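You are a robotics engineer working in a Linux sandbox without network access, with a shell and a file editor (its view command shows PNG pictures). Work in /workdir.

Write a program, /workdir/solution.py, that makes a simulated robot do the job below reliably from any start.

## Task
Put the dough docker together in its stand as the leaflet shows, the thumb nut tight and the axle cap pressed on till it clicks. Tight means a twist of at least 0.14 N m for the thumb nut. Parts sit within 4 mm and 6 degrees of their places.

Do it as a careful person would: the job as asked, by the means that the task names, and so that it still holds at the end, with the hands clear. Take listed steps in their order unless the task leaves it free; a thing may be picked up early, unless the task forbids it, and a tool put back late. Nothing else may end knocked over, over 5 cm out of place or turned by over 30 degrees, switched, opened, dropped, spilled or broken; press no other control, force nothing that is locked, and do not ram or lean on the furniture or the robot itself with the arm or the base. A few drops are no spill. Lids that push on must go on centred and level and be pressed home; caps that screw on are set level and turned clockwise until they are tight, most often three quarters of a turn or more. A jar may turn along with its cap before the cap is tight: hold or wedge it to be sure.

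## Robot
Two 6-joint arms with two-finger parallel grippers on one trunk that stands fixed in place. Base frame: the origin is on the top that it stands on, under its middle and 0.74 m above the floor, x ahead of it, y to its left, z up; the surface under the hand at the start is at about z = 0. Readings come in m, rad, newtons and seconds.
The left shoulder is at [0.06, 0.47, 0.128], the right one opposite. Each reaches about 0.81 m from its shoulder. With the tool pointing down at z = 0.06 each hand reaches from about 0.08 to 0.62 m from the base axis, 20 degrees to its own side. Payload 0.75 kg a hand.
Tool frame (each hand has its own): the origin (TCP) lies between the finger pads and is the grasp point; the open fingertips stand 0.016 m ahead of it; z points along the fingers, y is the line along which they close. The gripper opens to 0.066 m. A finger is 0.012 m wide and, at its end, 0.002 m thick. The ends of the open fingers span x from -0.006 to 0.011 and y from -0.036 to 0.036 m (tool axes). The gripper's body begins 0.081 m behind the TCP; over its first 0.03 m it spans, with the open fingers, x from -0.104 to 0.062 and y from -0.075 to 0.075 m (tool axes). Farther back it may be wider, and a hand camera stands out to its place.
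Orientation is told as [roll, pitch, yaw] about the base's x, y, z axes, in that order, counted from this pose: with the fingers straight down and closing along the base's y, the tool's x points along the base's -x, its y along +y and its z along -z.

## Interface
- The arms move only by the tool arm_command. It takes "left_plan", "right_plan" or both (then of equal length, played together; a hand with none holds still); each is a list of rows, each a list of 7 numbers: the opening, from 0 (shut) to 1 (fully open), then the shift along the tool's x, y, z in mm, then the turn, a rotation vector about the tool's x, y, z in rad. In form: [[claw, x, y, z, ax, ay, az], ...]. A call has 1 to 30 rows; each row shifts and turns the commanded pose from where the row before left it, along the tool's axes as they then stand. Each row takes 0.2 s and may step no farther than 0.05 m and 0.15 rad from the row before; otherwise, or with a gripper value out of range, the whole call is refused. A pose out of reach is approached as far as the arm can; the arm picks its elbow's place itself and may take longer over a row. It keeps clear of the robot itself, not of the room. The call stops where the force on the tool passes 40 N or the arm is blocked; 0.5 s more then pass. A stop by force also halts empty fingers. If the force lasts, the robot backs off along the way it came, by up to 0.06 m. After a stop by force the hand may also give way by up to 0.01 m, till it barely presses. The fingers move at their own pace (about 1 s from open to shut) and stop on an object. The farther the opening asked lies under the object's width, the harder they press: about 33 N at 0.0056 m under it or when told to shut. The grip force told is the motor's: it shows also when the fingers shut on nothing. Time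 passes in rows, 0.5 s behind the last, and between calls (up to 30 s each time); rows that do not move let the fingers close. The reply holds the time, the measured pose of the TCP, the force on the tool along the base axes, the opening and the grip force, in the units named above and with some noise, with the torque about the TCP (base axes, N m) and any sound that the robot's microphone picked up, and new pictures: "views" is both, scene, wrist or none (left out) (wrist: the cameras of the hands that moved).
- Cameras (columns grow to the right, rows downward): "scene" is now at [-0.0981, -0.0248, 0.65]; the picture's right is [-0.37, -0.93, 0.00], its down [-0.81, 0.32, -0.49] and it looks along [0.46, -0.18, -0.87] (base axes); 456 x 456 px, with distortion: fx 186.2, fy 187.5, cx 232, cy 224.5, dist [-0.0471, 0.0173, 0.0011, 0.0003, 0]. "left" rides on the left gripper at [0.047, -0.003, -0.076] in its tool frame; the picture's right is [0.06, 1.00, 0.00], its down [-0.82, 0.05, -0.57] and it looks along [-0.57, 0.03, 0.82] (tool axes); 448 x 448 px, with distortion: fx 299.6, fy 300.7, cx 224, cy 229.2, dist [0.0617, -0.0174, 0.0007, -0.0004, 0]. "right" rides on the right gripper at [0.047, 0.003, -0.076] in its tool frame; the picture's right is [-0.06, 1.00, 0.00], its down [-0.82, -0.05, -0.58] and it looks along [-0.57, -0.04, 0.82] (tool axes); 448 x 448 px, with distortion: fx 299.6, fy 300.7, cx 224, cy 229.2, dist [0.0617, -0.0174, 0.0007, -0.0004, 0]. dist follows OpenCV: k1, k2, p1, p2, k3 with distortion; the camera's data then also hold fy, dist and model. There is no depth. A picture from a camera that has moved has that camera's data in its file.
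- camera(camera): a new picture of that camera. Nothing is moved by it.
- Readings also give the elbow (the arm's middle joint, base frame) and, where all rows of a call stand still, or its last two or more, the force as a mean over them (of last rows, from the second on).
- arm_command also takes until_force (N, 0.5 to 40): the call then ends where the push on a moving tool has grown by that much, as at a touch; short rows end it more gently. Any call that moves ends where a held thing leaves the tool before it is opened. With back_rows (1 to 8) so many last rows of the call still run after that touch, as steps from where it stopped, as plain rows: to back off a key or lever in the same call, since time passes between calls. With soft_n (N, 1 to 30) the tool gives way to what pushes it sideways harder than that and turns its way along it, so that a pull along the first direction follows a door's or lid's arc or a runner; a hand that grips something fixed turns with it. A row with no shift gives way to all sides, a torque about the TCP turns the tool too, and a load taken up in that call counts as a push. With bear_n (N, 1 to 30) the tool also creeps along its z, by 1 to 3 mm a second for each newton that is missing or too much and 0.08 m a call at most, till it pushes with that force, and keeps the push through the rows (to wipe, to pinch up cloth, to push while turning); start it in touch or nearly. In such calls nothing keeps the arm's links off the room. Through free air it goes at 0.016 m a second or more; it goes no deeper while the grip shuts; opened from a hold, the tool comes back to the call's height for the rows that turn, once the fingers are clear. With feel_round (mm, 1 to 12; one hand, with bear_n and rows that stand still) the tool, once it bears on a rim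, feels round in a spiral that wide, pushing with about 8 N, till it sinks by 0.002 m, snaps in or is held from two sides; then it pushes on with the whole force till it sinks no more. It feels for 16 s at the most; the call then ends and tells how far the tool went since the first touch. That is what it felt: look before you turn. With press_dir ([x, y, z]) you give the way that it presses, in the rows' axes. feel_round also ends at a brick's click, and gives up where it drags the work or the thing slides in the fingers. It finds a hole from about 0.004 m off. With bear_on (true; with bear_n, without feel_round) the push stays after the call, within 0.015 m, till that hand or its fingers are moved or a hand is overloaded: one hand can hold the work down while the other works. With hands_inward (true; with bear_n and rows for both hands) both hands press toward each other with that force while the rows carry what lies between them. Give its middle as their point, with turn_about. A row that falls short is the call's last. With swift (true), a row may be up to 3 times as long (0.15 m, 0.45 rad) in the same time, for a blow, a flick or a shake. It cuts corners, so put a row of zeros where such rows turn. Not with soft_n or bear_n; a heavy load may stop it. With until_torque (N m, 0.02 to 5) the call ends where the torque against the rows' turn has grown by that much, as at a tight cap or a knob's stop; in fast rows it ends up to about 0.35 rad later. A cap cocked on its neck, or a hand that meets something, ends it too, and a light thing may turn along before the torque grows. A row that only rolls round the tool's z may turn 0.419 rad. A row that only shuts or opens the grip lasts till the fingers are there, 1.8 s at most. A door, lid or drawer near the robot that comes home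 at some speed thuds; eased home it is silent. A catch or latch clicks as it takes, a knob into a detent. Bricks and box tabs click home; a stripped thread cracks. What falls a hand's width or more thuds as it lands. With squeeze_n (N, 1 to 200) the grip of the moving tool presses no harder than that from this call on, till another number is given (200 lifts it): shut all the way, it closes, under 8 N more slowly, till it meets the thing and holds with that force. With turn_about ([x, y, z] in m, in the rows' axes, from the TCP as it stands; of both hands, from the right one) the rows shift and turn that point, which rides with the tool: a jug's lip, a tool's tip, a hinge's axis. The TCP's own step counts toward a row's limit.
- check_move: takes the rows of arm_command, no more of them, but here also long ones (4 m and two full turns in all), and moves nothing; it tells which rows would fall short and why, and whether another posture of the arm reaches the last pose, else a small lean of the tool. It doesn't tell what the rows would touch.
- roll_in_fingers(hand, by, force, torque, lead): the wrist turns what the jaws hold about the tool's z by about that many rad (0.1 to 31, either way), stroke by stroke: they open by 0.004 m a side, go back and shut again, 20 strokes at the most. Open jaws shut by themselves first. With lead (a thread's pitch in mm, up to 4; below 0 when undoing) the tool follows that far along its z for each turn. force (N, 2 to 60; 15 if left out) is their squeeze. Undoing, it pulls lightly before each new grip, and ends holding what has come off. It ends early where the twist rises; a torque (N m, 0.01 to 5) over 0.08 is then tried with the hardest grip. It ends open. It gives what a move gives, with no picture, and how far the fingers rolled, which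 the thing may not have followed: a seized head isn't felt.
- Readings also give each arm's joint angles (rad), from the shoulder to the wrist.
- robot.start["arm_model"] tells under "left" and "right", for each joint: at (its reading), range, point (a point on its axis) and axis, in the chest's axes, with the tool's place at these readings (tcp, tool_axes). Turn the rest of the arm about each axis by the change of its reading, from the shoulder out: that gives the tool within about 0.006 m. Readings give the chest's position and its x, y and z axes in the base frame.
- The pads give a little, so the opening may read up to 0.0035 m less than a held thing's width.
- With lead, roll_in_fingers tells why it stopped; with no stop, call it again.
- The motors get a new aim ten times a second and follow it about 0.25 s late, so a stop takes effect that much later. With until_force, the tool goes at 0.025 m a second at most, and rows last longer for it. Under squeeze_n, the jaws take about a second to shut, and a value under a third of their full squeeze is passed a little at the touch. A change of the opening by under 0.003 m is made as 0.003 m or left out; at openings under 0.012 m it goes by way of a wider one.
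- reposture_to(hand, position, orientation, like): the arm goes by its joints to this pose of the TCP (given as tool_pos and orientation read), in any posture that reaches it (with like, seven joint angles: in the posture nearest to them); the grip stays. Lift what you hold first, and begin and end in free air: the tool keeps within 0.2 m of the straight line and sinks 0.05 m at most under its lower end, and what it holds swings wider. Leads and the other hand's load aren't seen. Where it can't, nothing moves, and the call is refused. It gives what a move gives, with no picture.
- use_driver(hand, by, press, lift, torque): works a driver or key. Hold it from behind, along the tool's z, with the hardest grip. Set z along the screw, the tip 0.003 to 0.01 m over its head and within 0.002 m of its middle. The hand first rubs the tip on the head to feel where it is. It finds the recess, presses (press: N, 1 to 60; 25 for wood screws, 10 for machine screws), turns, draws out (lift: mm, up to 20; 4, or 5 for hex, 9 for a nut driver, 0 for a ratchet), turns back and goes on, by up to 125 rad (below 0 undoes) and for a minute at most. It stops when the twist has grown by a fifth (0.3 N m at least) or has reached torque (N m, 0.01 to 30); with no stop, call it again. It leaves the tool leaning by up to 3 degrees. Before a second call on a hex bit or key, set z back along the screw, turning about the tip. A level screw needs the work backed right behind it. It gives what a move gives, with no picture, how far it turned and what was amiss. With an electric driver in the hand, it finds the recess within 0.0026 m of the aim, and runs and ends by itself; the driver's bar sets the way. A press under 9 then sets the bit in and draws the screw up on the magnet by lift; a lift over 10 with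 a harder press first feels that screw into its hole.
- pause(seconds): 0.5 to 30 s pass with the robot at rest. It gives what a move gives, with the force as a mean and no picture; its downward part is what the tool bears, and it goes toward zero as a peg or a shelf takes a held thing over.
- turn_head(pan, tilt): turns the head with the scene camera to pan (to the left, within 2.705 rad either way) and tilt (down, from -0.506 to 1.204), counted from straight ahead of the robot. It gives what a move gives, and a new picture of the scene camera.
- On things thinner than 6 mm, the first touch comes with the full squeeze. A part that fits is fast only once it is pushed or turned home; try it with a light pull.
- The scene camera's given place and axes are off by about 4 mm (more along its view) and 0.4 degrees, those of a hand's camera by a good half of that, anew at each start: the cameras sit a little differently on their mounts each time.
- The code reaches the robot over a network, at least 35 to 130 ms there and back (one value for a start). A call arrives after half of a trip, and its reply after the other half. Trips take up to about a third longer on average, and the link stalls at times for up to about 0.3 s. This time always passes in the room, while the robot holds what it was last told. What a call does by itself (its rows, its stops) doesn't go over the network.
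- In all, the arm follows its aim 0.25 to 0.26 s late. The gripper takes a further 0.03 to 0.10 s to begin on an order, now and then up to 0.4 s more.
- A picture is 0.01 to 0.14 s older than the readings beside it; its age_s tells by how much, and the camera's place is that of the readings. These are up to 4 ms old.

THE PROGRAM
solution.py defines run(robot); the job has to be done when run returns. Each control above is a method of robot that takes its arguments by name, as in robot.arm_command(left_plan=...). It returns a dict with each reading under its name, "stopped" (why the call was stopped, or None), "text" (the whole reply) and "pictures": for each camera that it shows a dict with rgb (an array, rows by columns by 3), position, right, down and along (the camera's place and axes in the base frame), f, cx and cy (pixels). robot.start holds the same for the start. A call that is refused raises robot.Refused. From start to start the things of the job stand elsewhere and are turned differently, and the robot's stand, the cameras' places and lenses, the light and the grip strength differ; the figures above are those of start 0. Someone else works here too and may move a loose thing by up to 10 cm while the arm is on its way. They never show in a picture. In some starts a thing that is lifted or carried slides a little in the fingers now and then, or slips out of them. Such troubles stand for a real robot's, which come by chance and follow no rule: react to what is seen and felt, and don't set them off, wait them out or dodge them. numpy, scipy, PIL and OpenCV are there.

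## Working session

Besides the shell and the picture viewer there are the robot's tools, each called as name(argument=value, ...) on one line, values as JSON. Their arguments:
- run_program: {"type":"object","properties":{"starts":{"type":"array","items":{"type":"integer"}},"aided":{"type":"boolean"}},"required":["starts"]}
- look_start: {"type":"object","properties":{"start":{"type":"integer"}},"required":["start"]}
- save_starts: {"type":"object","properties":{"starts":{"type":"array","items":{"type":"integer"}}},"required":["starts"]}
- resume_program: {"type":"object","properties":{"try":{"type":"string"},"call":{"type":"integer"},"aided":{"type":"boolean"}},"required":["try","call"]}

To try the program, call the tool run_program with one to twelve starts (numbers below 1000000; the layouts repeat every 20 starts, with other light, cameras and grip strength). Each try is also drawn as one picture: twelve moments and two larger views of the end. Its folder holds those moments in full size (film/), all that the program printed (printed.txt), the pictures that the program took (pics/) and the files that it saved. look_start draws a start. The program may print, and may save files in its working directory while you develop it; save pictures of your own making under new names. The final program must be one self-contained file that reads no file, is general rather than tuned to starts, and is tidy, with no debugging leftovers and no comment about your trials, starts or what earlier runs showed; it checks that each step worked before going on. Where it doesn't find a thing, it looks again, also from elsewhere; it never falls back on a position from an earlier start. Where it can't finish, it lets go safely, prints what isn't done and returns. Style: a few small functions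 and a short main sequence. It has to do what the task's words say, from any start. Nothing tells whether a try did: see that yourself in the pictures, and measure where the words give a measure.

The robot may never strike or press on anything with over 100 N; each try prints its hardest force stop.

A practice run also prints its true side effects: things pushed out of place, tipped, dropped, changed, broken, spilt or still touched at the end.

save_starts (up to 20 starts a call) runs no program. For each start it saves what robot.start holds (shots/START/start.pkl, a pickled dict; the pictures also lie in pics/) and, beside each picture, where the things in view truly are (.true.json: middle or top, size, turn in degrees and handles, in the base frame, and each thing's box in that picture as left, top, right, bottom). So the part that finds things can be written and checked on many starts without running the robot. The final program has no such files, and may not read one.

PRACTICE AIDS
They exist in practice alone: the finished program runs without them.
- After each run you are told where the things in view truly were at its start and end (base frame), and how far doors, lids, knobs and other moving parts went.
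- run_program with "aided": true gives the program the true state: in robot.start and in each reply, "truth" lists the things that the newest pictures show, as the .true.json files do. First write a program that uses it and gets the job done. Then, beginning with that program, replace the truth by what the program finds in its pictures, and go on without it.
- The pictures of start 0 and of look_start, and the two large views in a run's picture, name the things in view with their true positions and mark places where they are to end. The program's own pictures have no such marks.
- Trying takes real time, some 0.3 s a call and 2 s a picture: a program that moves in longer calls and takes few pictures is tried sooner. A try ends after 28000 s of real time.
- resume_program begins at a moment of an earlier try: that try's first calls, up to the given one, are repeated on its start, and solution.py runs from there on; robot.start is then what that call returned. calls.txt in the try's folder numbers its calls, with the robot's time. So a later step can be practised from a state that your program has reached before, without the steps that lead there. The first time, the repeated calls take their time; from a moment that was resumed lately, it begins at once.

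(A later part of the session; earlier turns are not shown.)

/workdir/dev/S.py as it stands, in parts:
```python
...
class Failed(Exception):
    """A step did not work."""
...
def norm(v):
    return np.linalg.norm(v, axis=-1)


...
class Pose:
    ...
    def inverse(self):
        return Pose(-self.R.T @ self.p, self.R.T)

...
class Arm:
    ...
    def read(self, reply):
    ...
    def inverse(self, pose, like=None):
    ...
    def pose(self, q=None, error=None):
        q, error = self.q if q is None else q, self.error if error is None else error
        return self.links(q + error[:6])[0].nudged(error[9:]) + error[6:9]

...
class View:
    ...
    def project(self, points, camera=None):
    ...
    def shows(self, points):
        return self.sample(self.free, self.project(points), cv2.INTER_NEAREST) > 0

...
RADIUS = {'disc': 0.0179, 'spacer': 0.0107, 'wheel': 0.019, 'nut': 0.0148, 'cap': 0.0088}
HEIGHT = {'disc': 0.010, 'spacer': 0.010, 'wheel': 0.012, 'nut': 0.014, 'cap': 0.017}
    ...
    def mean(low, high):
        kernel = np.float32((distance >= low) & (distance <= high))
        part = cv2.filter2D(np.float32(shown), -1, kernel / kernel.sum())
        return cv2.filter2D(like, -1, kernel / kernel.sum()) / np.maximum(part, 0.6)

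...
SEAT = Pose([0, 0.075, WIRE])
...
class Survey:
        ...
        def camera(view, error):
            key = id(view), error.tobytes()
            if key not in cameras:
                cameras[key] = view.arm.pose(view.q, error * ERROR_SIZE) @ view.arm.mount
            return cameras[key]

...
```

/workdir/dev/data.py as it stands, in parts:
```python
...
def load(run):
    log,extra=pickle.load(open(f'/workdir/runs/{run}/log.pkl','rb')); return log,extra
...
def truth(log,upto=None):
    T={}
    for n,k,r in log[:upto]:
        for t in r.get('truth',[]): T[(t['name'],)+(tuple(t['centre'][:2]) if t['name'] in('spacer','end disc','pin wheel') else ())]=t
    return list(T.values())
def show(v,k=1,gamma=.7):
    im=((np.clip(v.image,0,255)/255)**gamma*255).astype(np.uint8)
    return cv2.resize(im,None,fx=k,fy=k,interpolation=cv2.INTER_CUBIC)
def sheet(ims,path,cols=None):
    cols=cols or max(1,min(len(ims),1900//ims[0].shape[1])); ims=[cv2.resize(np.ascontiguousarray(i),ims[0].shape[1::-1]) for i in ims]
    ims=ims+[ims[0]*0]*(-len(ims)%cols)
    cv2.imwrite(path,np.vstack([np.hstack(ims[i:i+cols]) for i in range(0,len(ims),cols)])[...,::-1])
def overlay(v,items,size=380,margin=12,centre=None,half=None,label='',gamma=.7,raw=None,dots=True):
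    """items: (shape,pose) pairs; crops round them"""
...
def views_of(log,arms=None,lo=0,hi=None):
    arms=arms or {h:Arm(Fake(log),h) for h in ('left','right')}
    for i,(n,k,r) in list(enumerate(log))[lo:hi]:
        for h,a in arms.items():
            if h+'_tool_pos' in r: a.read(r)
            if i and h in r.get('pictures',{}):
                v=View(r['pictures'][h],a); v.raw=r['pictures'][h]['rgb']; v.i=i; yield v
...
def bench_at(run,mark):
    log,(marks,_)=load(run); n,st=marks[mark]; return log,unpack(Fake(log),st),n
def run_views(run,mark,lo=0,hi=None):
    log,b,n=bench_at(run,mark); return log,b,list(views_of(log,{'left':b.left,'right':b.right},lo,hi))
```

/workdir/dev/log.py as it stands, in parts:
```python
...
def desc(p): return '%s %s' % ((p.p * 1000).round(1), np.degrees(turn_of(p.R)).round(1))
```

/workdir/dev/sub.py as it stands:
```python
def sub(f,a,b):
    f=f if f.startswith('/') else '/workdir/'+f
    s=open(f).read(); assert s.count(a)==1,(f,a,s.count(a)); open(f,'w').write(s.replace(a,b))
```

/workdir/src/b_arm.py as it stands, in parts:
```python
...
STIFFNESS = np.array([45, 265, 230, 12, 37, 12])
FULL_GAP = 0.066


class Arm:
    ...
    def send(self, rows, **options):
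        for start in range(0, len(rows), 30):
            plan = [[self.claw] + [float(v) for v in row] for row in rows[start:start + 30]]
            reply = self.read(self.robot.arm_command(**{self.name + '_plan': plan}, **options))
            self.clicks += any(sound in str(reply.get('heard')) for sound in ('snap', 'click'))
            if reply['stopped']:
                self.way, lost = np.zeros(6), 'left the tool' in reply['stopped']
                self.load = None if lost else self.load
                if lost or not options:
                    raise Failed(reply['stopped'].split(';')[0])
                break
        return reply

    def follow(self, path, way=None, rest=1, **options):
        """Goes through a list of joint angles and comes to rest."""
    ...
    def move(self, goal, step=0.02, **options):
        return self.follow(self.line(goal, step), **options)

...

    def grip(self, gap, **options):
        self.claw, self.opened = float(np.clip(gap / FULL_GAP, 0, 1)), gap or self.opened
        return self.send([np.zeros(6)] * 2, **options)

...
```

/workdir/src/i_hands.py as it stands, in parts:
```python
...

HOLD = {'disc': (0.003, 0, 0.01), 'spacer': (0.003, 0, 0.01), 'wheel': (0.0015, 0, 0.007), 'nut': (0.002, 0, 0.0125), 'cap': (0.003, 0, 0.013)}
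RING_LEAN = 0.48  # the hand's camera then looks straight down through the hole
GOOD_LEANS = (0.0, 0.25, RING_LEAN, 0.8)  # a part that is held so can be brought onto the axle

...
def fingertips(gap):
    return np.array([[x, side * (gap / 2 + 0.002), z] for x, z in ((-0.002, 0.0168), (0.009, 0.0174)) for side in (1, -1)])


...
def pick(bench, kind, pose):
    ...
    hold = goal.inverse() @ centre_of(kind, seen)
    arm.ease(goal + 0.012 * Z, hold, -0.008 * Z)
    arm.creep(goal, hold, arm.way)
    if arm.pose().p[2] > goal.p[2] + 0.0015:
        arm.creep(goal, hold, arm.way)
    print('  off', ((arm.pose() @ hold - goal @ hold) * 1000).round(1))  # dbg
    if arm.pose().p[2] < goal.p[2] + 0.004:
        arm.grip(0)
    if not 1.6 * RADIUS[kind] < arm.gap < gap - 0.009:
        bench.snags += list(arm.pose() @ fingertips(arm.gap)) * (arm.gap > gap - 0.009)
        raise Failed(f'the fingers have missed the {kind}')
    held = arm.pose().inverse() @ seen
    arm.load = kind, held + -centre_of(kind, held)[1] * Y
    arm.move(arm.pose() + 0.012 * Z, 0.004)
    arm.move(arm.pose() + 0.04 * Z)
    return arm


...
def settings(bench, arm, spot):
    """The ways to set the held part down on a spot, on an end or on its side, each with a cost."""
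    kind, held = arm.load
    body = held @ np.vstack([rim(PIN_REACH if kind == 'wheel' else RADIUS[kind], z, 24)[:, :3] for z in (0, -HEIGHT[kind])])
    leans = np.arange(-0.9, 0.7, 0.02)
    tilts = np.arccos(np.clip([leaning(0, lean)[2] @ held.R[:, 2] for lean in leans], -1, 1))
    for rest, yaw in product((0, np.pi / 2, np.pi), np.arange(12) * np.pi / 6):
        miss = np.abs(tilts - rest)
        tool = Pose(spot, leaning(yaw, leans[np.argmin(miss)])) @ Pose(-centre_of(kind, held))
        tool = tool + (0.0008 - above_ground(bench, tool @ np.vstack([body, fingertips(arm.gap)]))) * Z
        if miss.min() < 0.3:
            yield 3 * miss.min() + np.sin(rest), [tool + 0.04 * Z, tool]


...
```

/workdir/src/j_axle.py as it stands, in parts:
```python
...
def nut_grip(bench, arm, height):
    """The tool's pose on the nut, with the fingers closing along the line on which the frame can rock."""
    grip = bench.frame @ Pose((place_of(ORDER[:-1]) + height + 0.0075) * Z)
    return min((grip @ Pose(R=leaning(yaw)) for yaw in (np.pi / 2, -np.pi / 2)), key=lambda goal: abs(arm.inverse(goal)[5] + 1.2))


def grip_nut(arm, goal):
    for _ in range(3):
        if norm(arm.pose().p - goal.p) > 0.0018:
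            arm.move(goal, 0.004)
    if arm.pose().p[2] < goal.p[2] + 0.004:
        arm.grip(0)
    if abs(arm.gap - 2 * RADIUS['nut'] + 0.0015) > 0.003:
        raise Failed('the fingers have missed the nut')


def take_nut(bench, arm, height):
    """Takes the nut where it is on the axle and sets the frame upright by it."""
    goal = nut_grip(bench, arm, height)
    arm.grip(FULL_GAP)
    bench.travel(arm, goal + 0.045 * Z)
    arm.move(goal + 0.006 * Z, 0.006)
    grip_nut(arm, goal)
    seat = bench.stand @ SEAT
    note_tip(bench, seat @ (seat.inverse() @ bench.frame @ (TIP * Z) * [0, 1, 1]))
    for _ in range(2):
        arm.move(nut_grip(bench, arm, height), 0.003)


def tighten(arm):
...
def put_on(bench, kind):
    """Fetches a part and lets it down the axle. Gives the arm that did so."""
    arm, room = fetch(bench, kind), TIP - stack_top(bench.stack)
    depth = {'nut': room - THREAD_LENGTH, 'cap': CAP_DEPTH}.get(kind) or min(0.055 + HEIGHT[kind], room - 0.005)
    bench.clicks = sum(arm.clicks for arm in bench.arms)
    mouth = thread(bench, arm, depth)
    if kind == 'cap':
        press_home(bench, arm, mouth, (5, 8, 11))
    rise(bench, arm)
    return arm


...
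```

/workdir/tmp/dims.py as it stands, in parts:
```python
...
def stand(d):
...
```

```bash
cd /workdir; grep -h "before" runs/02[56]_*/printed.txt | sed 's/[][]/ /g' | awk '{print $2,$3,$4,$6}' > tmp/bef.txt; python3 -c "
import numpy as np
a=np.loadtxt('tmp/bef.txt'); print(len(a)); print(a.mean(0),a.std(0)); print(np.sort(a[:,3])[:40]); print(np.percentile(np.hypot(a[:,0],a[:,1]),[50,90,99]))
for r in a[a[:,3]<4.5]: print(r)"
```

```text
231
[-0.03722944  0.01774892  1.83982684  8.004329  ] [0.51100371 0.46939783 0.93954395 1.8398848 ]
[-0.7  0.7  0.8  1.   1.5  1.6  3.4  3.7  4.   4.3  4.5  4.6  4.9  5.1
  5.1  5.3  5.7  5.9  5.9  5.9  6.   6.1  6.1  6.1  6.2  6.3  6.4  6.4
  6.5  6.5  6.5  6.5  6.5  6.6  6.6  6.6  6.6  6.7  6.7  6.8]
[0.58309519 1.02956301 1.50531022]
[-0.6  0.1  3.6  1. ]
[-0.9  0.5  0.2  4. ]
[-0.3  0.6  2.8  3.4]
[-0.8 -0.2  2.2  3.7]
[-0.6  0.6  2.4 -0.7]
[1.  0.9 2.7 0.8]
[-0.6  0.6  1.4  1.6]
[-0.8  0.2  0.1  4.3]
[-0.3 -0.   2.3  1.5]
[0.1 1.1 1.4 0.7]
```

```bash
cd /workdir; cat > tmp/jam.py <<'E'
import sys; sys.path.insert(0,'dev')
from data import *
for run,c in (('026_start73',230),('025_start46',236)):
    log,b,n=bench_at(run,'ring3'); seat=b.stand@SEAT; a=b.left
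    for i in range(c-3,c+3):
        nme,k,r=log[i]; a.read(r); T={t['name']:t for t in r.get('truth',[])}
        W=[t for t in r.get('truth',[]) if t['name']=='pin wheel' and t['centre'][2]>.1]
        print(i,len(k.get('left_plan',[])),((seat.inverse()@a.pose()).p*1000).round(1),a.gap,r['left_ft_force'],[ (w['centre'],w['foot_top_z']) for w in W],T.get('docker frame',{}).get('foot_top_z'),r['text'][:0])
    print(log[c][2]['stopped']); print(np.array(log[c][1]['left_plan']).round(3)[:,1:4].tolist())
E
python3 tmp/jam.py
```

```text
227 4 [ -1.2   5.9 183.2] 0.0527 [0.8, -2.4, 5.0] [([0.165, -0.005, 0.206], [0.199, 0.212])] [0.024, 0.196] 
228 4 [ -1.1   5.9 182.8] 0.0527 [-0.2, 0.0, 3.5] [([0.165, -0.005, 0.205], [0.199, 0.212])] [0.024, 0.196] 
229 6 [  0.    4.2 171.4] 0.0527 [0.8, -3.7, 4.4] [([0.166, -0.006, 0.194], [0.187, 0.2])] [0.024, 0.196] 
230 12 [  2.3   3.9 148. ] 0.0507 [-2.1, 3.9, -1.9] [([0.169, -0.007, 0.174], [0.166, 0.183])] [0.024, 0.196] 
231 2 [  2.4   4.1 148.1] 0.0649 [-1.9, 4.7, -2.9] [] [0.024, 0.196] 
232 8 [  1.2   3.8 204. ] 0.0649 [1.1, 0.1, -6.3] [] [0.024, 0.196] 
stopped in row 12 (left hand): the force on the tool passed its limit at 47 N (the readings are from after the stop); the commanded pose is now the measured one
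[[0.0, 0.0, 0.0], [-2.445, -0.234, 5.276], [-2.445, -0.234, 5.275], [-2.445, -0.235, 5.275], [-2.446, -0.236, 5.275], [-2.446, -0.237, 5.274], [-2.446, -0.237, 5.274], [-2.446, -0.238, 5.273], [-2.446, -0.239, 5.273], [-2.447, -0.239, 5.272], [-2.447, -0.24, 5.271], [0.0, 0.0, 0.0]]
233 4 [ -0.8   7.7 184.4] 0.0514 [0.7, -1.7, 5.3] [([0.169, -0.004, 0.208], [0.2, 0.215])] [0.024, 0.196] 
234 4 [ -0.3   7.3 182.1] 0.0514 [0.0, -2.0, 5.0] [([0.169, -0.004, 0.205], [0.198, 0.213])] [0.024, 0.196] 
235 6 [  0.8   7.8 169.6] 0.0514 [0.9, -0.7, 3.4] [([0.17, -0.004, 0.193], [0.185, 0.201])] [0.024, 0.196] 
236 12 [  1.8   6.  112.6] 0.0394 [-2.5, 3.9, -2.7] [([0.171, -0.004, 0.149], [0.141, 0.156])] [0.024, 0.196] 
237 2 [  1.9   6.5 112.5] 0.0512 [-1.0, 4.1, -2.9] [([0.176, -0.004, 0.148], [0.14, 0.155])] [0.023, 0.196] 
238 11 [  0.6   7.6 206.1] 0.0512 [-0.5, 0.5, -6.7] [] [0.008, 0.155] 
stopped in row 12 (left hand): the held thing left the tool; the commanded pose is now the measured one
[[0.0, 0.0, 0.0], [-2.547, 0.049, 5.054], [-2.546, 0.049, 5.054], [-2.546, 0.05, 5.054], [-2.545, 0.05, 5.053], [-2.544, 0.05, 5.053], [-2.544, 0.05, 5.053], [-2.543, 0.051, 5.053], [-2.542, 0.051, 5.053], [-2.542, 0.051, 5.052], [-2.541, 0.051, 5.052], [0.0, 0.0, 0.0]]
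```

```bash
cd /workdir; cat > tmp/c66.py <<'E'
import sys; sys.path.insert(0,'dev')
from data import *
log,b,n=bench_at('026_start66','ring12'); a=b.right
print(n,len(log),desc(b.board),[ (k,desc(p)) for k,p in b.loose])
for t in truth(log,n+30):
    if t['name'] in('axle cap','dough docker leaflet','docker drying board'): print({k:v for k,v in t.items() if k!='box'})
for i in range(n,n+22):
    nme,k,r=log[i]; a.read(r); T={t['name']:t for t in r.get('truth',[])}; c=T.get('axle cap')
    if 'right_plan' in k: print(i,len(k['right_plan']),'%.2f'%k['right_plan'][0][0],(a.pose().p*1000).round(1),a.pose().R[:,2].round(2),a.pose().R[:,1].round(2),a.gap,r['right_grip_force'],c and (c['centre'],c.get('tilt')),list(r['pictures']))
V=list(views_of(log,{'left':b.left,'right':b.right},n,n+45))
print([v.i for v in V])
sheet([cv2.rotate(show(v,1.4),cv2.ROTATE_180) for v in V[:6]],'tmp/o.png',3)
E
python3 tmp/c66.py
```

```text
664 819 [262.5 -51.   12. ] [0. 0. 0.] [('cap', '[ 452.6 -274.8    1.9] [ 57.2 132.9 -25.7]')]
{'name': 'axle cap', 'centre': [0.446, -0.268, 0.01], 'size': [0.018, 0.018, 0.017], 'yaw': -166.0, 'tilt': 139, 'foot_top_z': [-0.004, 0.023]}
{'name': 'docker drying board', 'centre': [0.255, -0.05, 0.014], 'size': [0.62, 0.32, 0.027], 'yaw': -90.0, 'tilt': 0, 'foot_top_z': [0.0, 0.027]}
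{'name': 'dough docker leaflet', 'centre': [0.545, -0.05, 0.133], 'size': [0.42, 0.193, 0.265], 'yaw': -90.0, 'tilt': 0, 'foot_top_z': [0.0, 0.265]}
664 1 0.76 [138.9  19.4 241.3] [-0.37  0.27 -0.89] [0.59 0.81 0.  ] 0.0499 0.0 None ['right']
665 2 0.45 [138.9  19.7 241.3] [-0.37  0.27 -0.89] [0.59 0.81 0.  ] 0.0296 0.1 None []
666 30 0.45 [ 448.1 -270.8   97.1] [ 0.19  0.15 -0.97] [ 0.59 -0.81 -0.01] 0.0296 0.0 None []
667 2 0.45 [ 443.4 -273.7   68.1] [ 0.19  0.15 -0.97] [ 0.59 -0.81 -0.01] 0.0296 0.1 None []
668 1 0.45 [ 443.4 -273.8   67.8] [ 0.19  0.15 -0.97] [ 0.59 -0.81 -0.01] 0.0296 0.1 ([0.445, -0.267, 0.01], 139) ['right']
669 4 0.45 [ 448.9 -281.9   50.2] [ 0.2   0.13 -0.97] [ 0.57 -0.82  0.01] 0.0296 0.0 ([0.445, -0.267, 0.01], 139) []
670 5 0.45 [ 446.6 -276.3   40.2] [ 0.2   0.14 -0.97] [ 0.58 -0.81  0.  ] 0.0296 0.2 ([0.445, -0.267, 0.01], 139) []
671 4 0.45 [ 446.5 -277.    38.3] [ 0.2   0.14 -0.97] [ 0.58 -0.81  0.01] 0.0296 0.1 ([0.445, -0.267, 0.01], 139) []
672 5 0.45 [ 445.  -275.    35.3] [ 0.21  0.14 -0.97] [ 0.58 -0.81  0.01] 0.0296 0.0 ([0.445, -0.267, 0.01], 139) []
673 4 0.45 [ 443.9 -274.2   32.3] [ 0.2   0.15 -0.97] [ 0.59 -0.81 -0.  ] 0.0296 0.0 ([0.445, -0.267, 0.01], 139) []
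674 6 0.45 [ 445.3 -274.4   20. ] [ 0.21  0.15 -0.97] [ 0.59 -0.81  0.  ] 0.0296 0.1 ([0.445, -0.267, 0.01], 139) []
675 2 0.00 [ 445.1 -274.2   19.4] [ 0.21  0.15 -0.97] [ 0.59 -0.81  0.  ] 0.0207 33.4 ([0.445, -0.268, 0.01], 136) []
676 2 0.50 [ 444.8 -274.6   18. ] [ 0.21  0.15 -0.97] [ 0.59 -0.81  0.  ] 0.0328 0.0 ([0.446, -0.268, 0.01], 139) []
677 7 0.50 [ 445.2 -276.1   59.4] [ 0.21  0.14 -0.97] [ 0.58 -0.81  0.01] 0.0328 0.1 ([0.446, -0.268, 0.01], 139) []
678 2 0.76 [ 444.9 -275.3   60.2] [ 0.21  0.15 -0.97] [ 0.58 -0.82  0.  ] 0.0495 0.1 ([0.446, -0.268, 0.01], 139) []
679 15 0.76 [185.8 -47.3 253. ] [-0.14  0.43 -0.89] [0.95 0.31 0.  ] 0.0495 0.0 ([0.446, -0.268, 0.01], 139) []
680 3 0.76 [186.9 -46.1 240.7] [-0.14  0.44 -0.89] [0.95 0.31 0.01] 0.0495 0.0 ([0.446, -0.268, 0.01], 139) []
681 1 0.76 [187.  -46.2 240.5] [-0.14  0.44 -0.89] [0.95 0.31 0.01] 0.0495 0.0 ([0.446, -0.268, 0.01], 139) ['right']
682 8 0.76 [160.1  34.  241.5] [-0.14  0.44 -0.89] [ 0.95  0.31 -0.  ] 0.0495 0.0 ([0.446, -0.268, 0.01], 139) []
683 1 0.76 [160.1  34.1 241.6] [-0.14  0.44 -0.89] [ 0.95  0.31 -0.  ] 0.0495 0.1 None ['right']
684 2 1.00 [159.7  33.6 241.9] [-0.15  0.44 -0.89] [ 0.95  0.31 -0.  ] 0.0655 0.1 None []
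685 22 1.00 [ 296.2 -349.7  197.2] [ 0.43  0.22 -0.88] [-0.45  0.89  0.  ] 0.0655 0.0 None []
[664, 668, 681, 683, 686, 688, 690, 692, 697, 699, 704, 706, 708]
```

View /workdir/tmp/o.png

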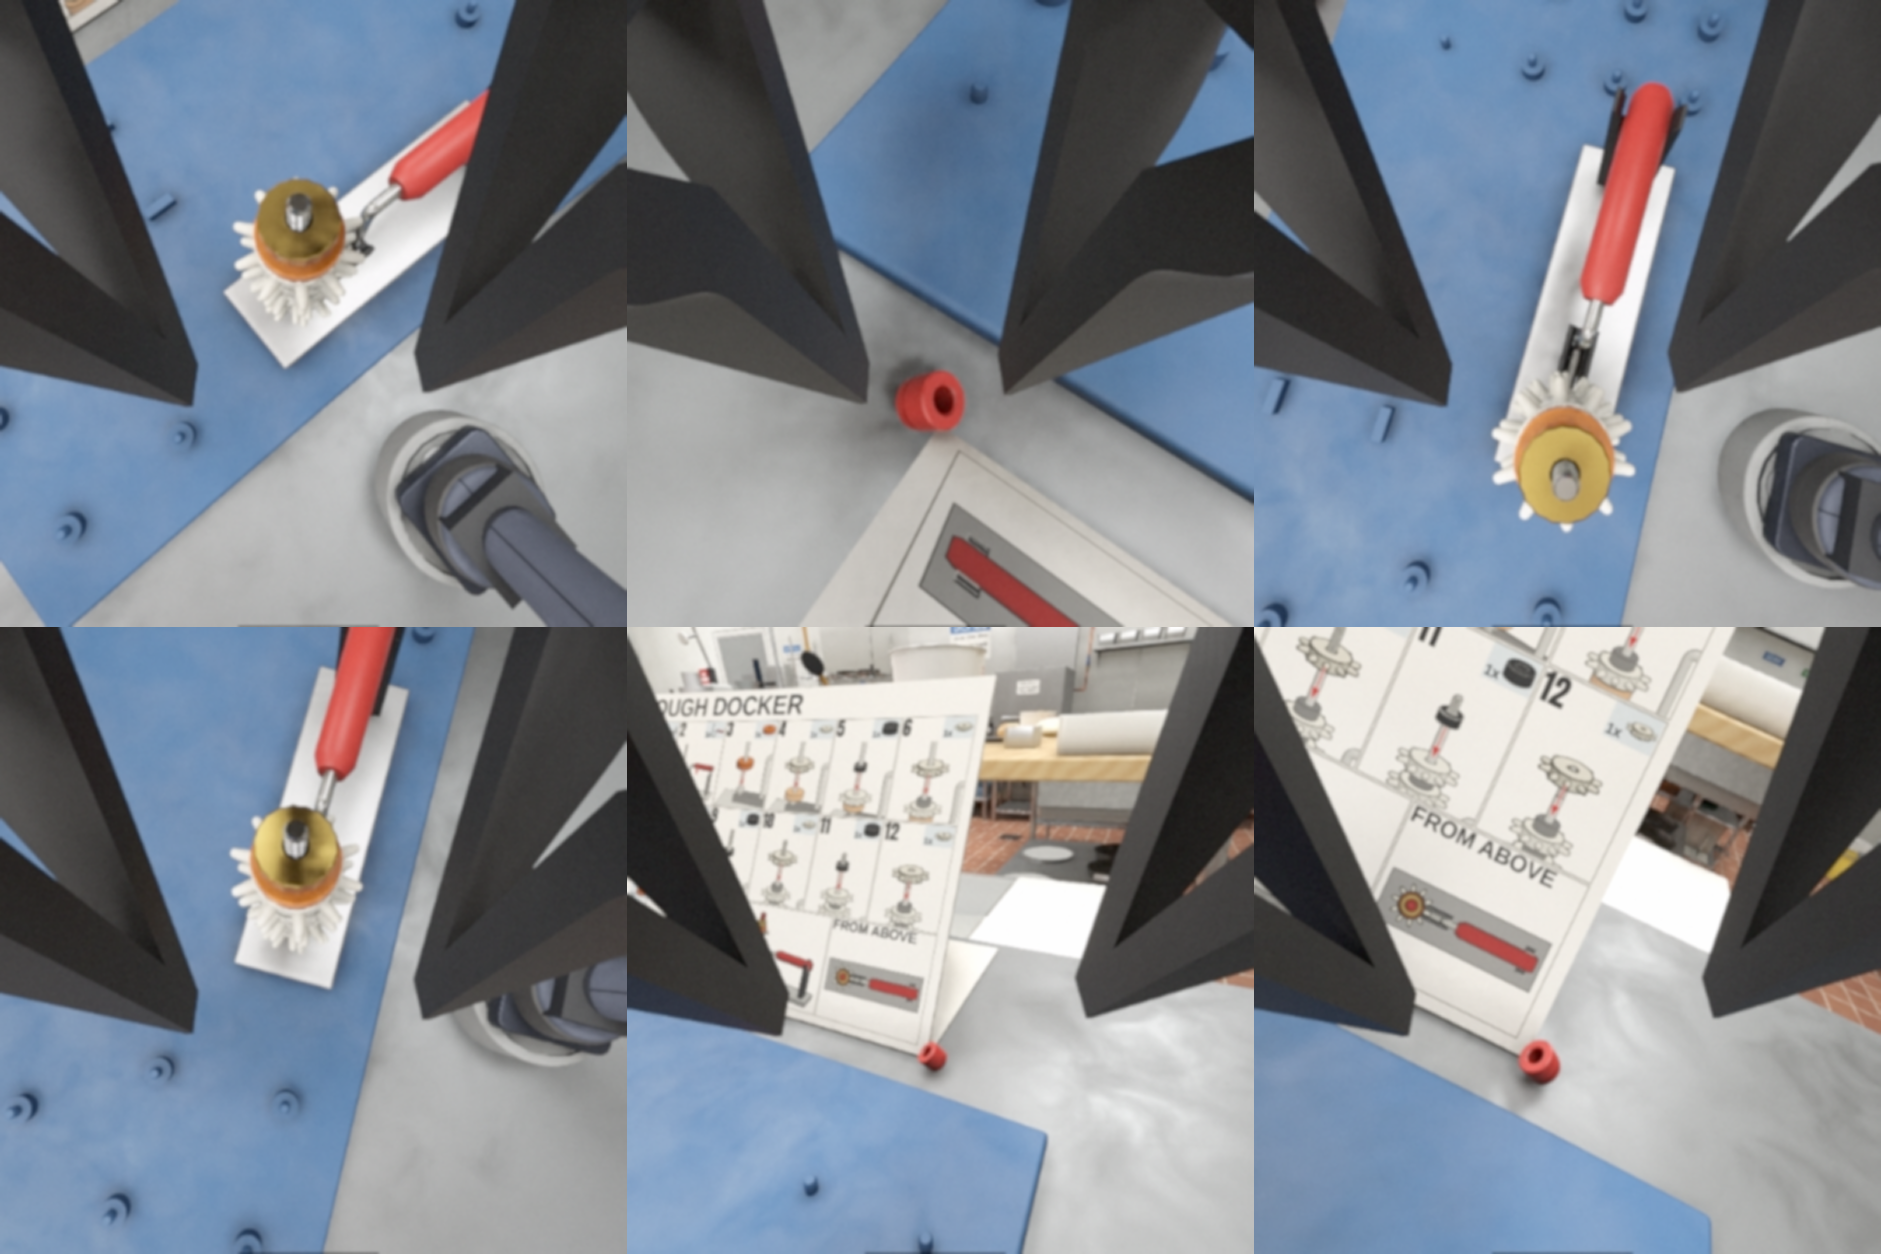

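```bash
cd /workdir; cp -r src src_ctx6; cat dev/sub.py; cat > tmp/ed.py <<'E'
import sys; sys.path.insert(0,'dev')
from sub import sub
sub('src/b_arm.py','''    def grip(self, gap, **options):''','''    def slacken(self):
        """Takes the strain out of the big joints, so that the hand rests lightly on what it holds and cannot creep up."""
        self.follow([self.q], np.r_[0, RESTING, 0, self.way[3:]])

    def grip(self, gap, **options):''')
sub('src/b_arm.py','''FULL_GAP = 0.066
''','''RESTING = 0.3  # the share of the shoulder's friction that bears down when the arm is told to stay where it is
FULL_GAP = 0.066
''')
sub('src/b_arm.py','''self.way, lost = np.zeros(6), 'left the tool' in reply['stopped']''','''self.way, lost = RESTING * np.eye(6)[1], 'left the tool' in reply['stopped']''')
sub('src/j_axle.py','''        raise Failed('the fingers have missed the nut')
''','''        raise Failed('the fingers have missed the nut')
    arm.slacken()
''')
sub('src/j_axle.py','''        arm.move(nut_grip(bench, arm, height), 0.003)
''','''        arm.move(nut_grip(bench, arm, height), 0.003)
    arm.slacken()
''')
sub('src/j_axle.py','min(0.055 + HEIGHT[kind], room - 0.005)','min(0.066 + HEIGHT[kind], room - 0.005)')
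sub('src/i_hands.py',"'wheel': (0.0015, 0, 0.007)","'wheel': (0.0002, 0, 0.0065)")
sub('src/i_hands.py','''    if not 1.6 * RADIUS[kind] < arm.gap < gap - 0.009:
        bench.snags += list(arm.pose() @ fingertips(arm.gap)) * (arm.gap > gap - 0.009)
''','''    least = FOUR_PINS if kind == 'wheel' and bench.round < 2 else 1.6 * RADIUS[kind]
    most = gap - (0.005 if kind == 'cap' else 0.009)
    print('  gap', arm.gap)  # dbg
    if not least < arm.gap < most:
        bench.snags += list(arm.pose() @ fingertips(arm.gap)) * (arm.gap > most)
''')
sub('src/i_hands.py','''GOOD_LEANS = ''','''FOUR_PINS = 0.053  # the gap is less than this unless each finger bears on two pins of a wheel
GOOD_LEANS = ''')
sub('src/i_hands.py','''        if miss.min() < 0.3:
            yield 3 * miss.min() + np.sin(rest), [tool + 0.04 * Z, tool]''','''        if miss.min() < 0.8:
            yield 3 * miss.min() + 10 * max(miss.min() - 0.3, 0) + np.sin(rest), [tool + 0.04 * Z, tool]''')
E
python3 tmp/ed.py; dev/mk.sh dev/log.py dev/full.py
for r in 62 71 64; do echo == $r; grep -n -A14 "FORCED" runs/026_start$r/printed.txt | tail -16 | cut -c1-170; done
```

```text
def sub(f,a,b):
    f=f if f.startswith('/') else '/workdir/'+f
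    s=open(f).read(); assert s.count(a)==1,(f,a,s.count(a)); open(f,'w').write(s.replace(a,b))
1802 solution.py
== 62
27:FORCED DROP wheel [180.5 157.7 188.8] [  31.7 -150.     8.1]
28-  [152] heard: thud
29-Trouble: forced drop
30-  tip [-0.7  2.7 -2. ] 0.67
31-  on axle wheel [ 0.2 -0.2 -0.7] share 0.29 colour 0.01 under 0.87
32- locate wheel [ 76. 251.  24.] [ 88.6 244.9  23.4] [ 3.3 57.8 14.9] share 0.18 colour 1.00 3
33- locate wheel [251. 466.  24.] [256.4 465.3  31.1] [21.2 66.8  5.4] share 0.10 colour 1.00 3
34- locate wheel [327. 290.  24.] [324.7 299.1  22.5] [ 5.6 25.2 11.6] share 0.09 colour 1.00 3
35- locate wheel [179. 413.  24.] [159.3 403.2  22.1] [-47.7  17.2 163. ] share 0.10 colour 1.00 3
36- locate wheel [217. 331.  24.] [212.3 315.9  26.2] [  67.    32.3 -131.2] share 0.13 colour 1.00 3
37- locate wheel [ 142. -128.   24.] [ 159.1 -127.6   31.5] [-71.7  60.7  58.7] share 0.18 colour 1.00 3
38- locate wheel [ 76. -25.  24.] [ 76.3 -13.4  17.1] [-10.8  13.8  50.8] share 0.35 colour 1.00 3
39- locate wheel [398. 290.  24.] [397.7 289.   23.9] [  44.5    9.  -122.8] share 0.17 colour 0.98 3
40- locate wheel [428. 226.  24.] [431.4 231.4  24.2] [-70.8  23.7 135.8] share 0.15 colour 1.00 3
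41- locate wheel [458. 110.  24.] [447.6 109.2  27.4] [-89.6  19.5 124.6] share 0.27 colour 0.99 3
== 71
--
52:FORCED DROP wheel [229.3 157.  128. ] [ 104.6 -116.6   26.4]
53-  [251] heard: thud
54-Trouble: forced drop
55-  tip [-2.6 -0.4 -0.2] 0.64
56-  on axle wheel [ 0.8 -0.2 -0.6] share 0.40 colour 0.88 under 0.99
57- locate wheel [289. 289.  24.] [294.4 295.9  23.8] [ 15.5  18.6 -37.9] share 0.16 colour 0.98 3
58- locate wheel [315. 289.  24.] [317.9 300.1  22.2] [-13.7  32.6  59.2] share 0.15 colour 0.99 3
59- locate wheel [ 67. 251.  24.] [ 77.8 246.1  24.6] [-15.4  51.5  18.5] share 0.21 colour 0.97 3
60- locate wheel [ 67. 231.  24.] [ 69.3 220.8  17.8] [ 70.6  67.  -70.6] share 0.21 colour 0.95 3
61- locate wheel [385. 285.  24.] [391.7 292.4  25.8] [ 6.1 28.9  5.7] share 0.21 colour 1.00 3
62- locate wheel [453.  57.  24.] [446.8  52.6  27. ] [-91.5  -8.2 135.9] share 0.26 colour 1.00 3
63- locate wheel [ 75. -41.  24.] [ 64.2 -22.9  21.5] [ -2.6  26.  -16.1] share 0.27 colour 0.99 3
64- locate wheel [179. 407.  24.] [168.1 410.1  21.3] [-26.9  81.2  43.7] share 0.15 colour 1.00 3
65- locate wheel [ 147. -139.   24.] [ 143.5 -140.2   39. ] [ 61.9  42.5 -78.7] share 0.26 colour 1.00 3
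66- locate wheel [451. -17.  24.] [467.7 -18.4  26.6] [ 72.3  61.8 -74.3] share 0.21 colour 1.00 3
== 64
--
70:FORCED DROP spacer [ 251.1 -366.6   56.9] [  23.2 -151.     5.7]
71-Trouble: forced drop
72-  tip [-1.  -0.4 -1.9] 0.85
73-  on axle spacer [-0.7 -0.   0.6] share 0.33 colour 0.12 under 0.91
74- locate spacer [ 244. -370.   22.] [ 245.2 -368.5   29.8] [0. 0. 0.] share 0.77 colour 1.00 3
75- pick spacer right lean 0.48 seen 0.79 colour 1.00 [ 0.2 -0.   0. ]
76-  off [-0.  -0.5  0.6]
77-  load [-0.3  0.1 -0.2] [-0.2  0.1  0. ] share 0.90 0.91
78-  tip [-0.8 -0.5 -1.1] 0.88
79-  load [ 0.1 -0.  -0.2] [-0.  0.  0.] share 0.89 0.90
80-  before [-0.7 -0.6  0.7] inside 7.5
81-  tip [-1.7 -0.2 -1. ] 0.82
82-  on axle spacer [ 0.  -0.9  0.9] share 0.60 colour 0.99 under 0.77
83-mark ring5 405 t=828
84- pick wheel left lean 0.48 seen 0.74 colour 1.00 [-0.1 -0.2 -0.1]
```

```bash
cd /workdir; grep -n -A60 "FORCED" runs/026_start64/printed.txt | sed -n 1,200p | grep -n "FORCED\|Trouble\|locate\|pick sp" | head -20 | cut -c1-170; cat > tmp/w62.py <<'E'
import sys; sys.path.insert(0,'dev')
from data import *
ims=[]
for run,mark,lo,P in (('026_start62','ring1',152,(.154,.155,.03)),('026_start71','ring3',251,(.23,.159,.03))):
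    log,b,V=run_views(run,mark,lo,lo+260)
    for t in truth(log[lo+3:lo+60]):
        if t['name']=='pin wheel': print(t['centre'],t['tilt'],t['foot_top_z'])
    P=np.array(P); W=[v for v in V if v.shows(P[None])[0]]
    print([(v.i,round(norm(v.camera.p-P),2)) for v in W])
    W=W[:1]+sorted(W[1:],key=lambda v:norm(v.camera.p-P))[:3]
    ims+=[overlay(v,[],centre=v.project(P),half=.08*300/norm(v.camera.p-P),size=460,label=v.i) for v in W]
sheet(ims,'tmp/o.png',4)
E
python3 tmp/w62.py
```

```text
1:39:FORCED DROP spacer [ 269.7 -165.9  221.6] [ -35.7 -152.4   -8.2]
2:40-Trouble: forced drop
5:43- locate spacer [ 310. -127.   22.] [ 309.7 -131.6   29.2] [  68.8   33.5 -116.7] share 0.07 colour 0.07 3
6:44- locate spacer [ 212. -231.   22.] [ 211.2 -230.9   29.1] [ 66.6  62.5 -74.9] share 0.35 colour 1.00 3
7:45- locate spacer [ 221. -191.   22.] [ 241.8 -218.9   16.4] [ 62.   59.5 -76. ] share 0.18 colour 1.00 3
8:46- locate spacer [ 248. -137.   22.] [ 258.2 -150.6   28.6] [0. 0. 0.] share 0.28 colour 0.32 3
9:47- locate spacer [23. 66. 22.] [ 8.  60.5 18.1] [-73.9  65.   75. ] share 0.25 colour 1.00 3
10:48- locate spacer [-35. -24.  22.] [-46.1 -22.9  20. ] [ 108.3   21.1 -118.8] share 0.21 colour 1.00 3
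11:49- locate spacer [515.  -9.  22.] [521.3 -12.1  32.1] [ 6.  31.9 -1.7] share 0.55 colour 0.87 3
12:50- pick spacer right lean 0.25 seen 0.64 colour 1.00 [0.2 0.2 0.1]
30:68- pick spacer right lean 0.48 seen 0.78 colour 1.00 [ 0.2 -0.  -0. ]
32:70:FORCED DROP spacer [ 251.1 -366.6   56.9] [  23.2 -151.     5.7]
33:71-Trouble: forced drop
36:74- locate spacer [ 244. -370.   22.] [ 245.2 -368.5   29.8] [0. 0. 0.] share 0.77 colour 1.00 3
37:75- pick spacer right lean 0.48 seen 0.79 colour 1.00 [ 0.2 -0.   0. ]
55:93- pick spacer right lean 0.48 seen 0.74 colour 1.00 [ 0.1  0.3 -0. ]
73:111-Trouble: there is no room to take the spacer
76:114- locate spacer [513. -14.  22.] [510.2 -15.4  28.8] [  86.2   10.6 -152.8] share 0.52 colour 0.66 3
77:115-Trouble: there is no room to take the spacer
80:118- locate spacer [512. -73.  22.] [510.7 -73.6  22. ] [ 57.3  49.2 -81.3] share 0.39 colour 0.88 3
[0.154, 0.155, 0.028] 33 [0.004, 0.053]
[0.145, 0.123, 0.027] 7 [0.017, 0.037]
[0.235, 0.212, 0.026] 0 [0.02, 0.032]
[0.235, 0.122, 0.026] 0 [0.02, 0.032]
[0.315, 0.167, 0.026] 0 [0.02, 0.032]
[(160, np.float64(0.35)), (162, np.float64(0.32)), (166, np.float64(0.32)), (168, np.float64(0.28)), (170, np.float64(0.32)), (172, np.float64(0.27)), (174, np.float64(0.25)), (196, np.float64(0.41)), (212, np.float64(0.42)), (216, np.float64(0.48)), (218, np.float64(0.5)), (220, np.float64(0.38)), (222, np.float64(0.43)), (224, np.float64(0.46)), (281, np.float64(0.46)), (283, np.float64(0.47)), (285, np.float64(0.42)), (315, np.float64(0.42)), (317, np.float64(0.47)), (319, np.float64(0.48)), (328, np.float64(0.46)), (330, np.float64(0.4)), (332, np.float64(0.48)), (377, np.float64(0.32)), (381, np.float64(0.26)), (389, np.float64(0.28)), (397, np.float64(0.26)), (401, np.float64(0.2))]
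[0.169, -0.004, 0.062] 1 [0.055, 0.069]
[0.145, 0.122, 0.026] 0 [0.02, 0.032]
[0.23, 0.159, 0.028] 33 [0.004, 0.053]
[0.235, 0.121, 0.026] 0 [0.02, 0.032]
[0.315, 0.167, 0.026] 0 [0.02, 0.032]
[(259, np.float64(0.34)), (265, np.float64(0.32)), (267, np.float64(0.3)), (269, np.float64(0.32)), (271, np.float64(0.31)), (275, np.float64(0.27)), (277, np.float64(0.31)), (283, np.float64(0.35)), (307, np.float64(0.31)), (314, np.float64(0.49)), (316, np.float64(0.41)), (321, np.float64(0.48)), (338, np.float64(0.52)), (340, np.float64(0.49)), (342, np.float64(0.52)), (344, np.float64(0.52)), (363, np.float64(0.46)), (365, np.float64(0.51)), (377, np.float64(0.41)), (379, np.float64(0.48)), (381, np.float64(0.48)), (383, np.float64(0.49)), (385, np.float64(0.42)), (387, np.float64(0.5)), (389, np.float64(0.47)), (391, np.float64(0.5)), (393, np.float64(0.5)), (447, np.float64(0.33)), (451, np.float64(0.26)), (453, np.float64(0.26)), (457, np.float64(0.26)), (461, np.float64(0.32)), (474, np.float64(0.24)), (483, np.float64(0.54)), (495, np.float64(0.33)), (501, np.float64(0.31))]
```

View /workdir/tmp/o.png

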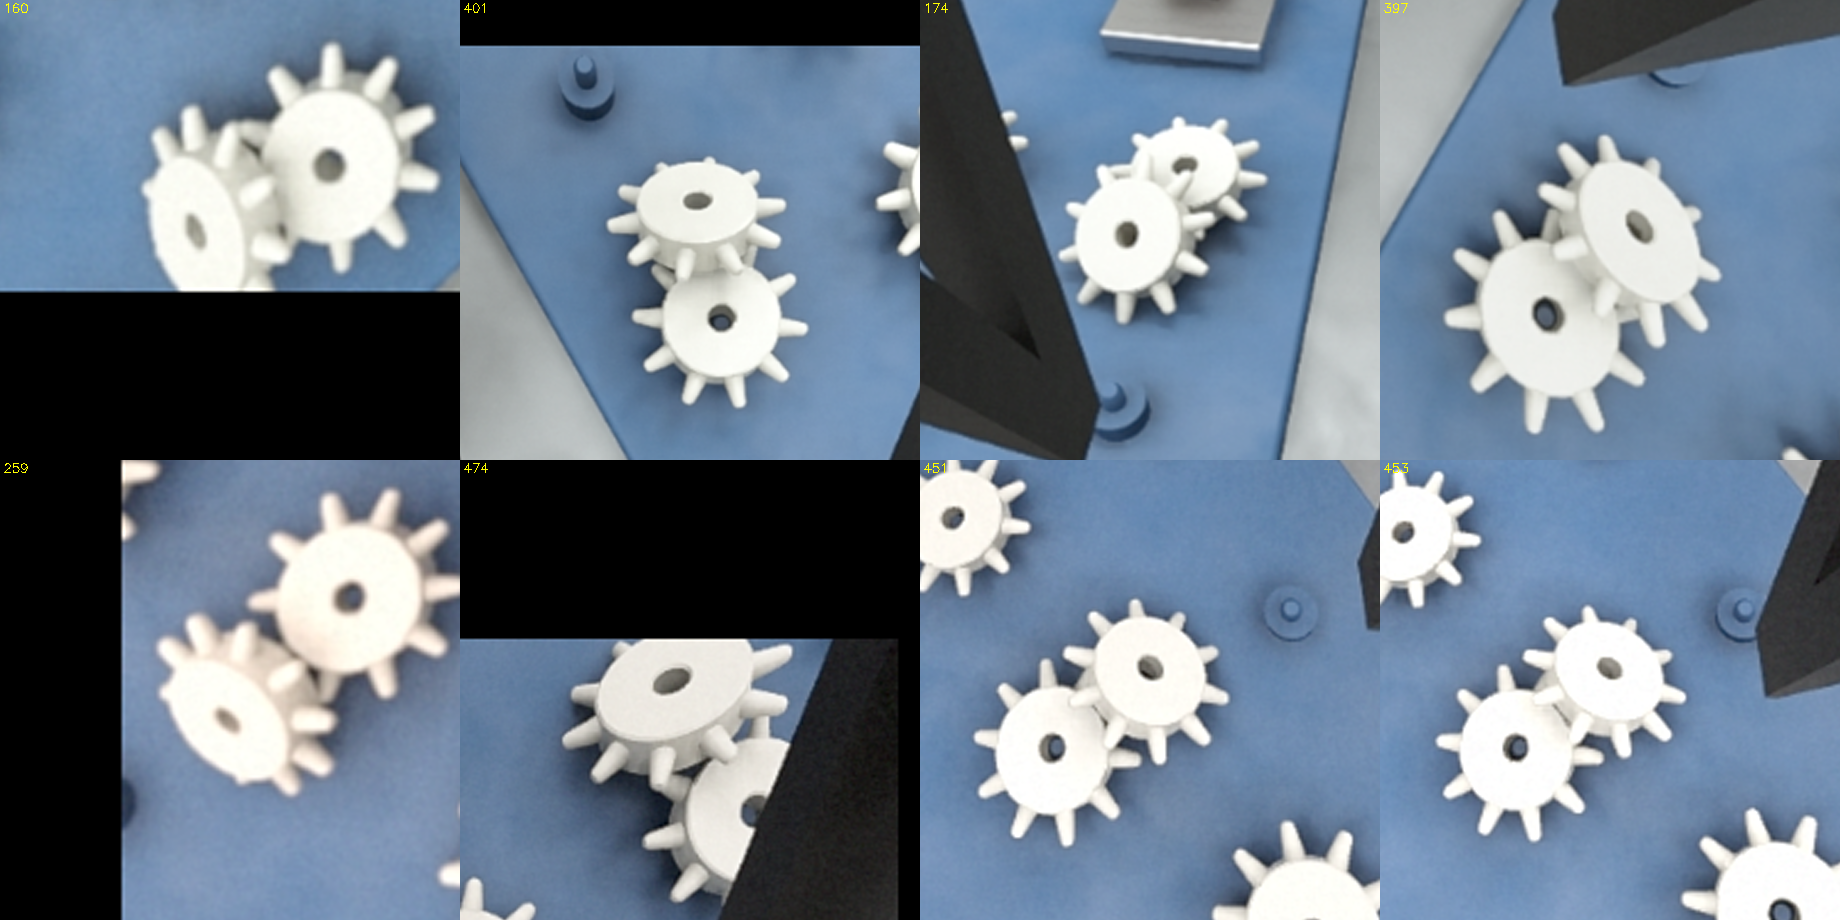

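```bash
cd /workdir; grep -n "mark\|^ *\[[0-9]*\]" runs/026_start64/printed.txt | head -20; cat > tmp/w64.py <<'E'
import sys; sys.path.insert(0,'dev')
from data import *
ims=[]
log,(marks,_)=load('026_start64'); lo=marks['ring2'][0]
log,b,V=run_views('026_start64','ring2',lo,lo+110)
for t in truth(log[lo+15:lo+60]):
    if t['name']=='spacer': print(t['centre'],t['tilt'],t['foot_top_z'])
P=np.array((.266,-.163,.023)); W=[v for v in V if v.shows(P[None])[0]]
print([(v.i,round(float(norm(v.camera.p-P)),2)) for v in W])
ims+=[overlay(v,[],centre=v.project(P),half=.08*300/norm(v.camera.p-P),size=380,label=v.i) for v in W[:15]]
sheet(ims,'tmp/o.png',5)
E
python3 tmp/w64.py
```

```text
2:mark survey 47 t=126
5:mark find_parts 63 t=158
14:mark frame 106 t=250
23:mark ring1 139 t=304
35:mark ring2 185 t=387
58:mark ring3 307 t=654
67:mark ring4 341 t=712
83:mark ring5 405 t=828
92:mark ring6 439 t=888
101:mark ring7 473 t=948
110:mark ring8 506 t=1004
[0.185, -0.305, 0.025] 0 [0.02, 0.03]
[0.185, -0.368, 0.077] 1 [0.072, 0.082]
[0.245, -0.305, 0.025] 0 [0.02, 0.03]
[0.245, -0.368, 0.025] 0 [0.02, 0.03]
[0.264, -0.162, 0.214] 4 [0.209, 0.22]
[0.266, -0.163, 0.023] 39 [0.01, 0.036]
[(185, 0.32), (209, 0.32), (211, 0.35), (214, 0.33), (216, 0.19), (218, 0.21), (220, 0.21), (223, 0.27), (225, 0.29), (227, 0.26), (229, 0.28), (231, 0.25), (233, 0.3), (235, 0.33), (239, 0.19), (241, 0.26), (243, 0.3), (245, 0.33), (265, 0.35), (291, 0.3), (293, 0.34)]
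```

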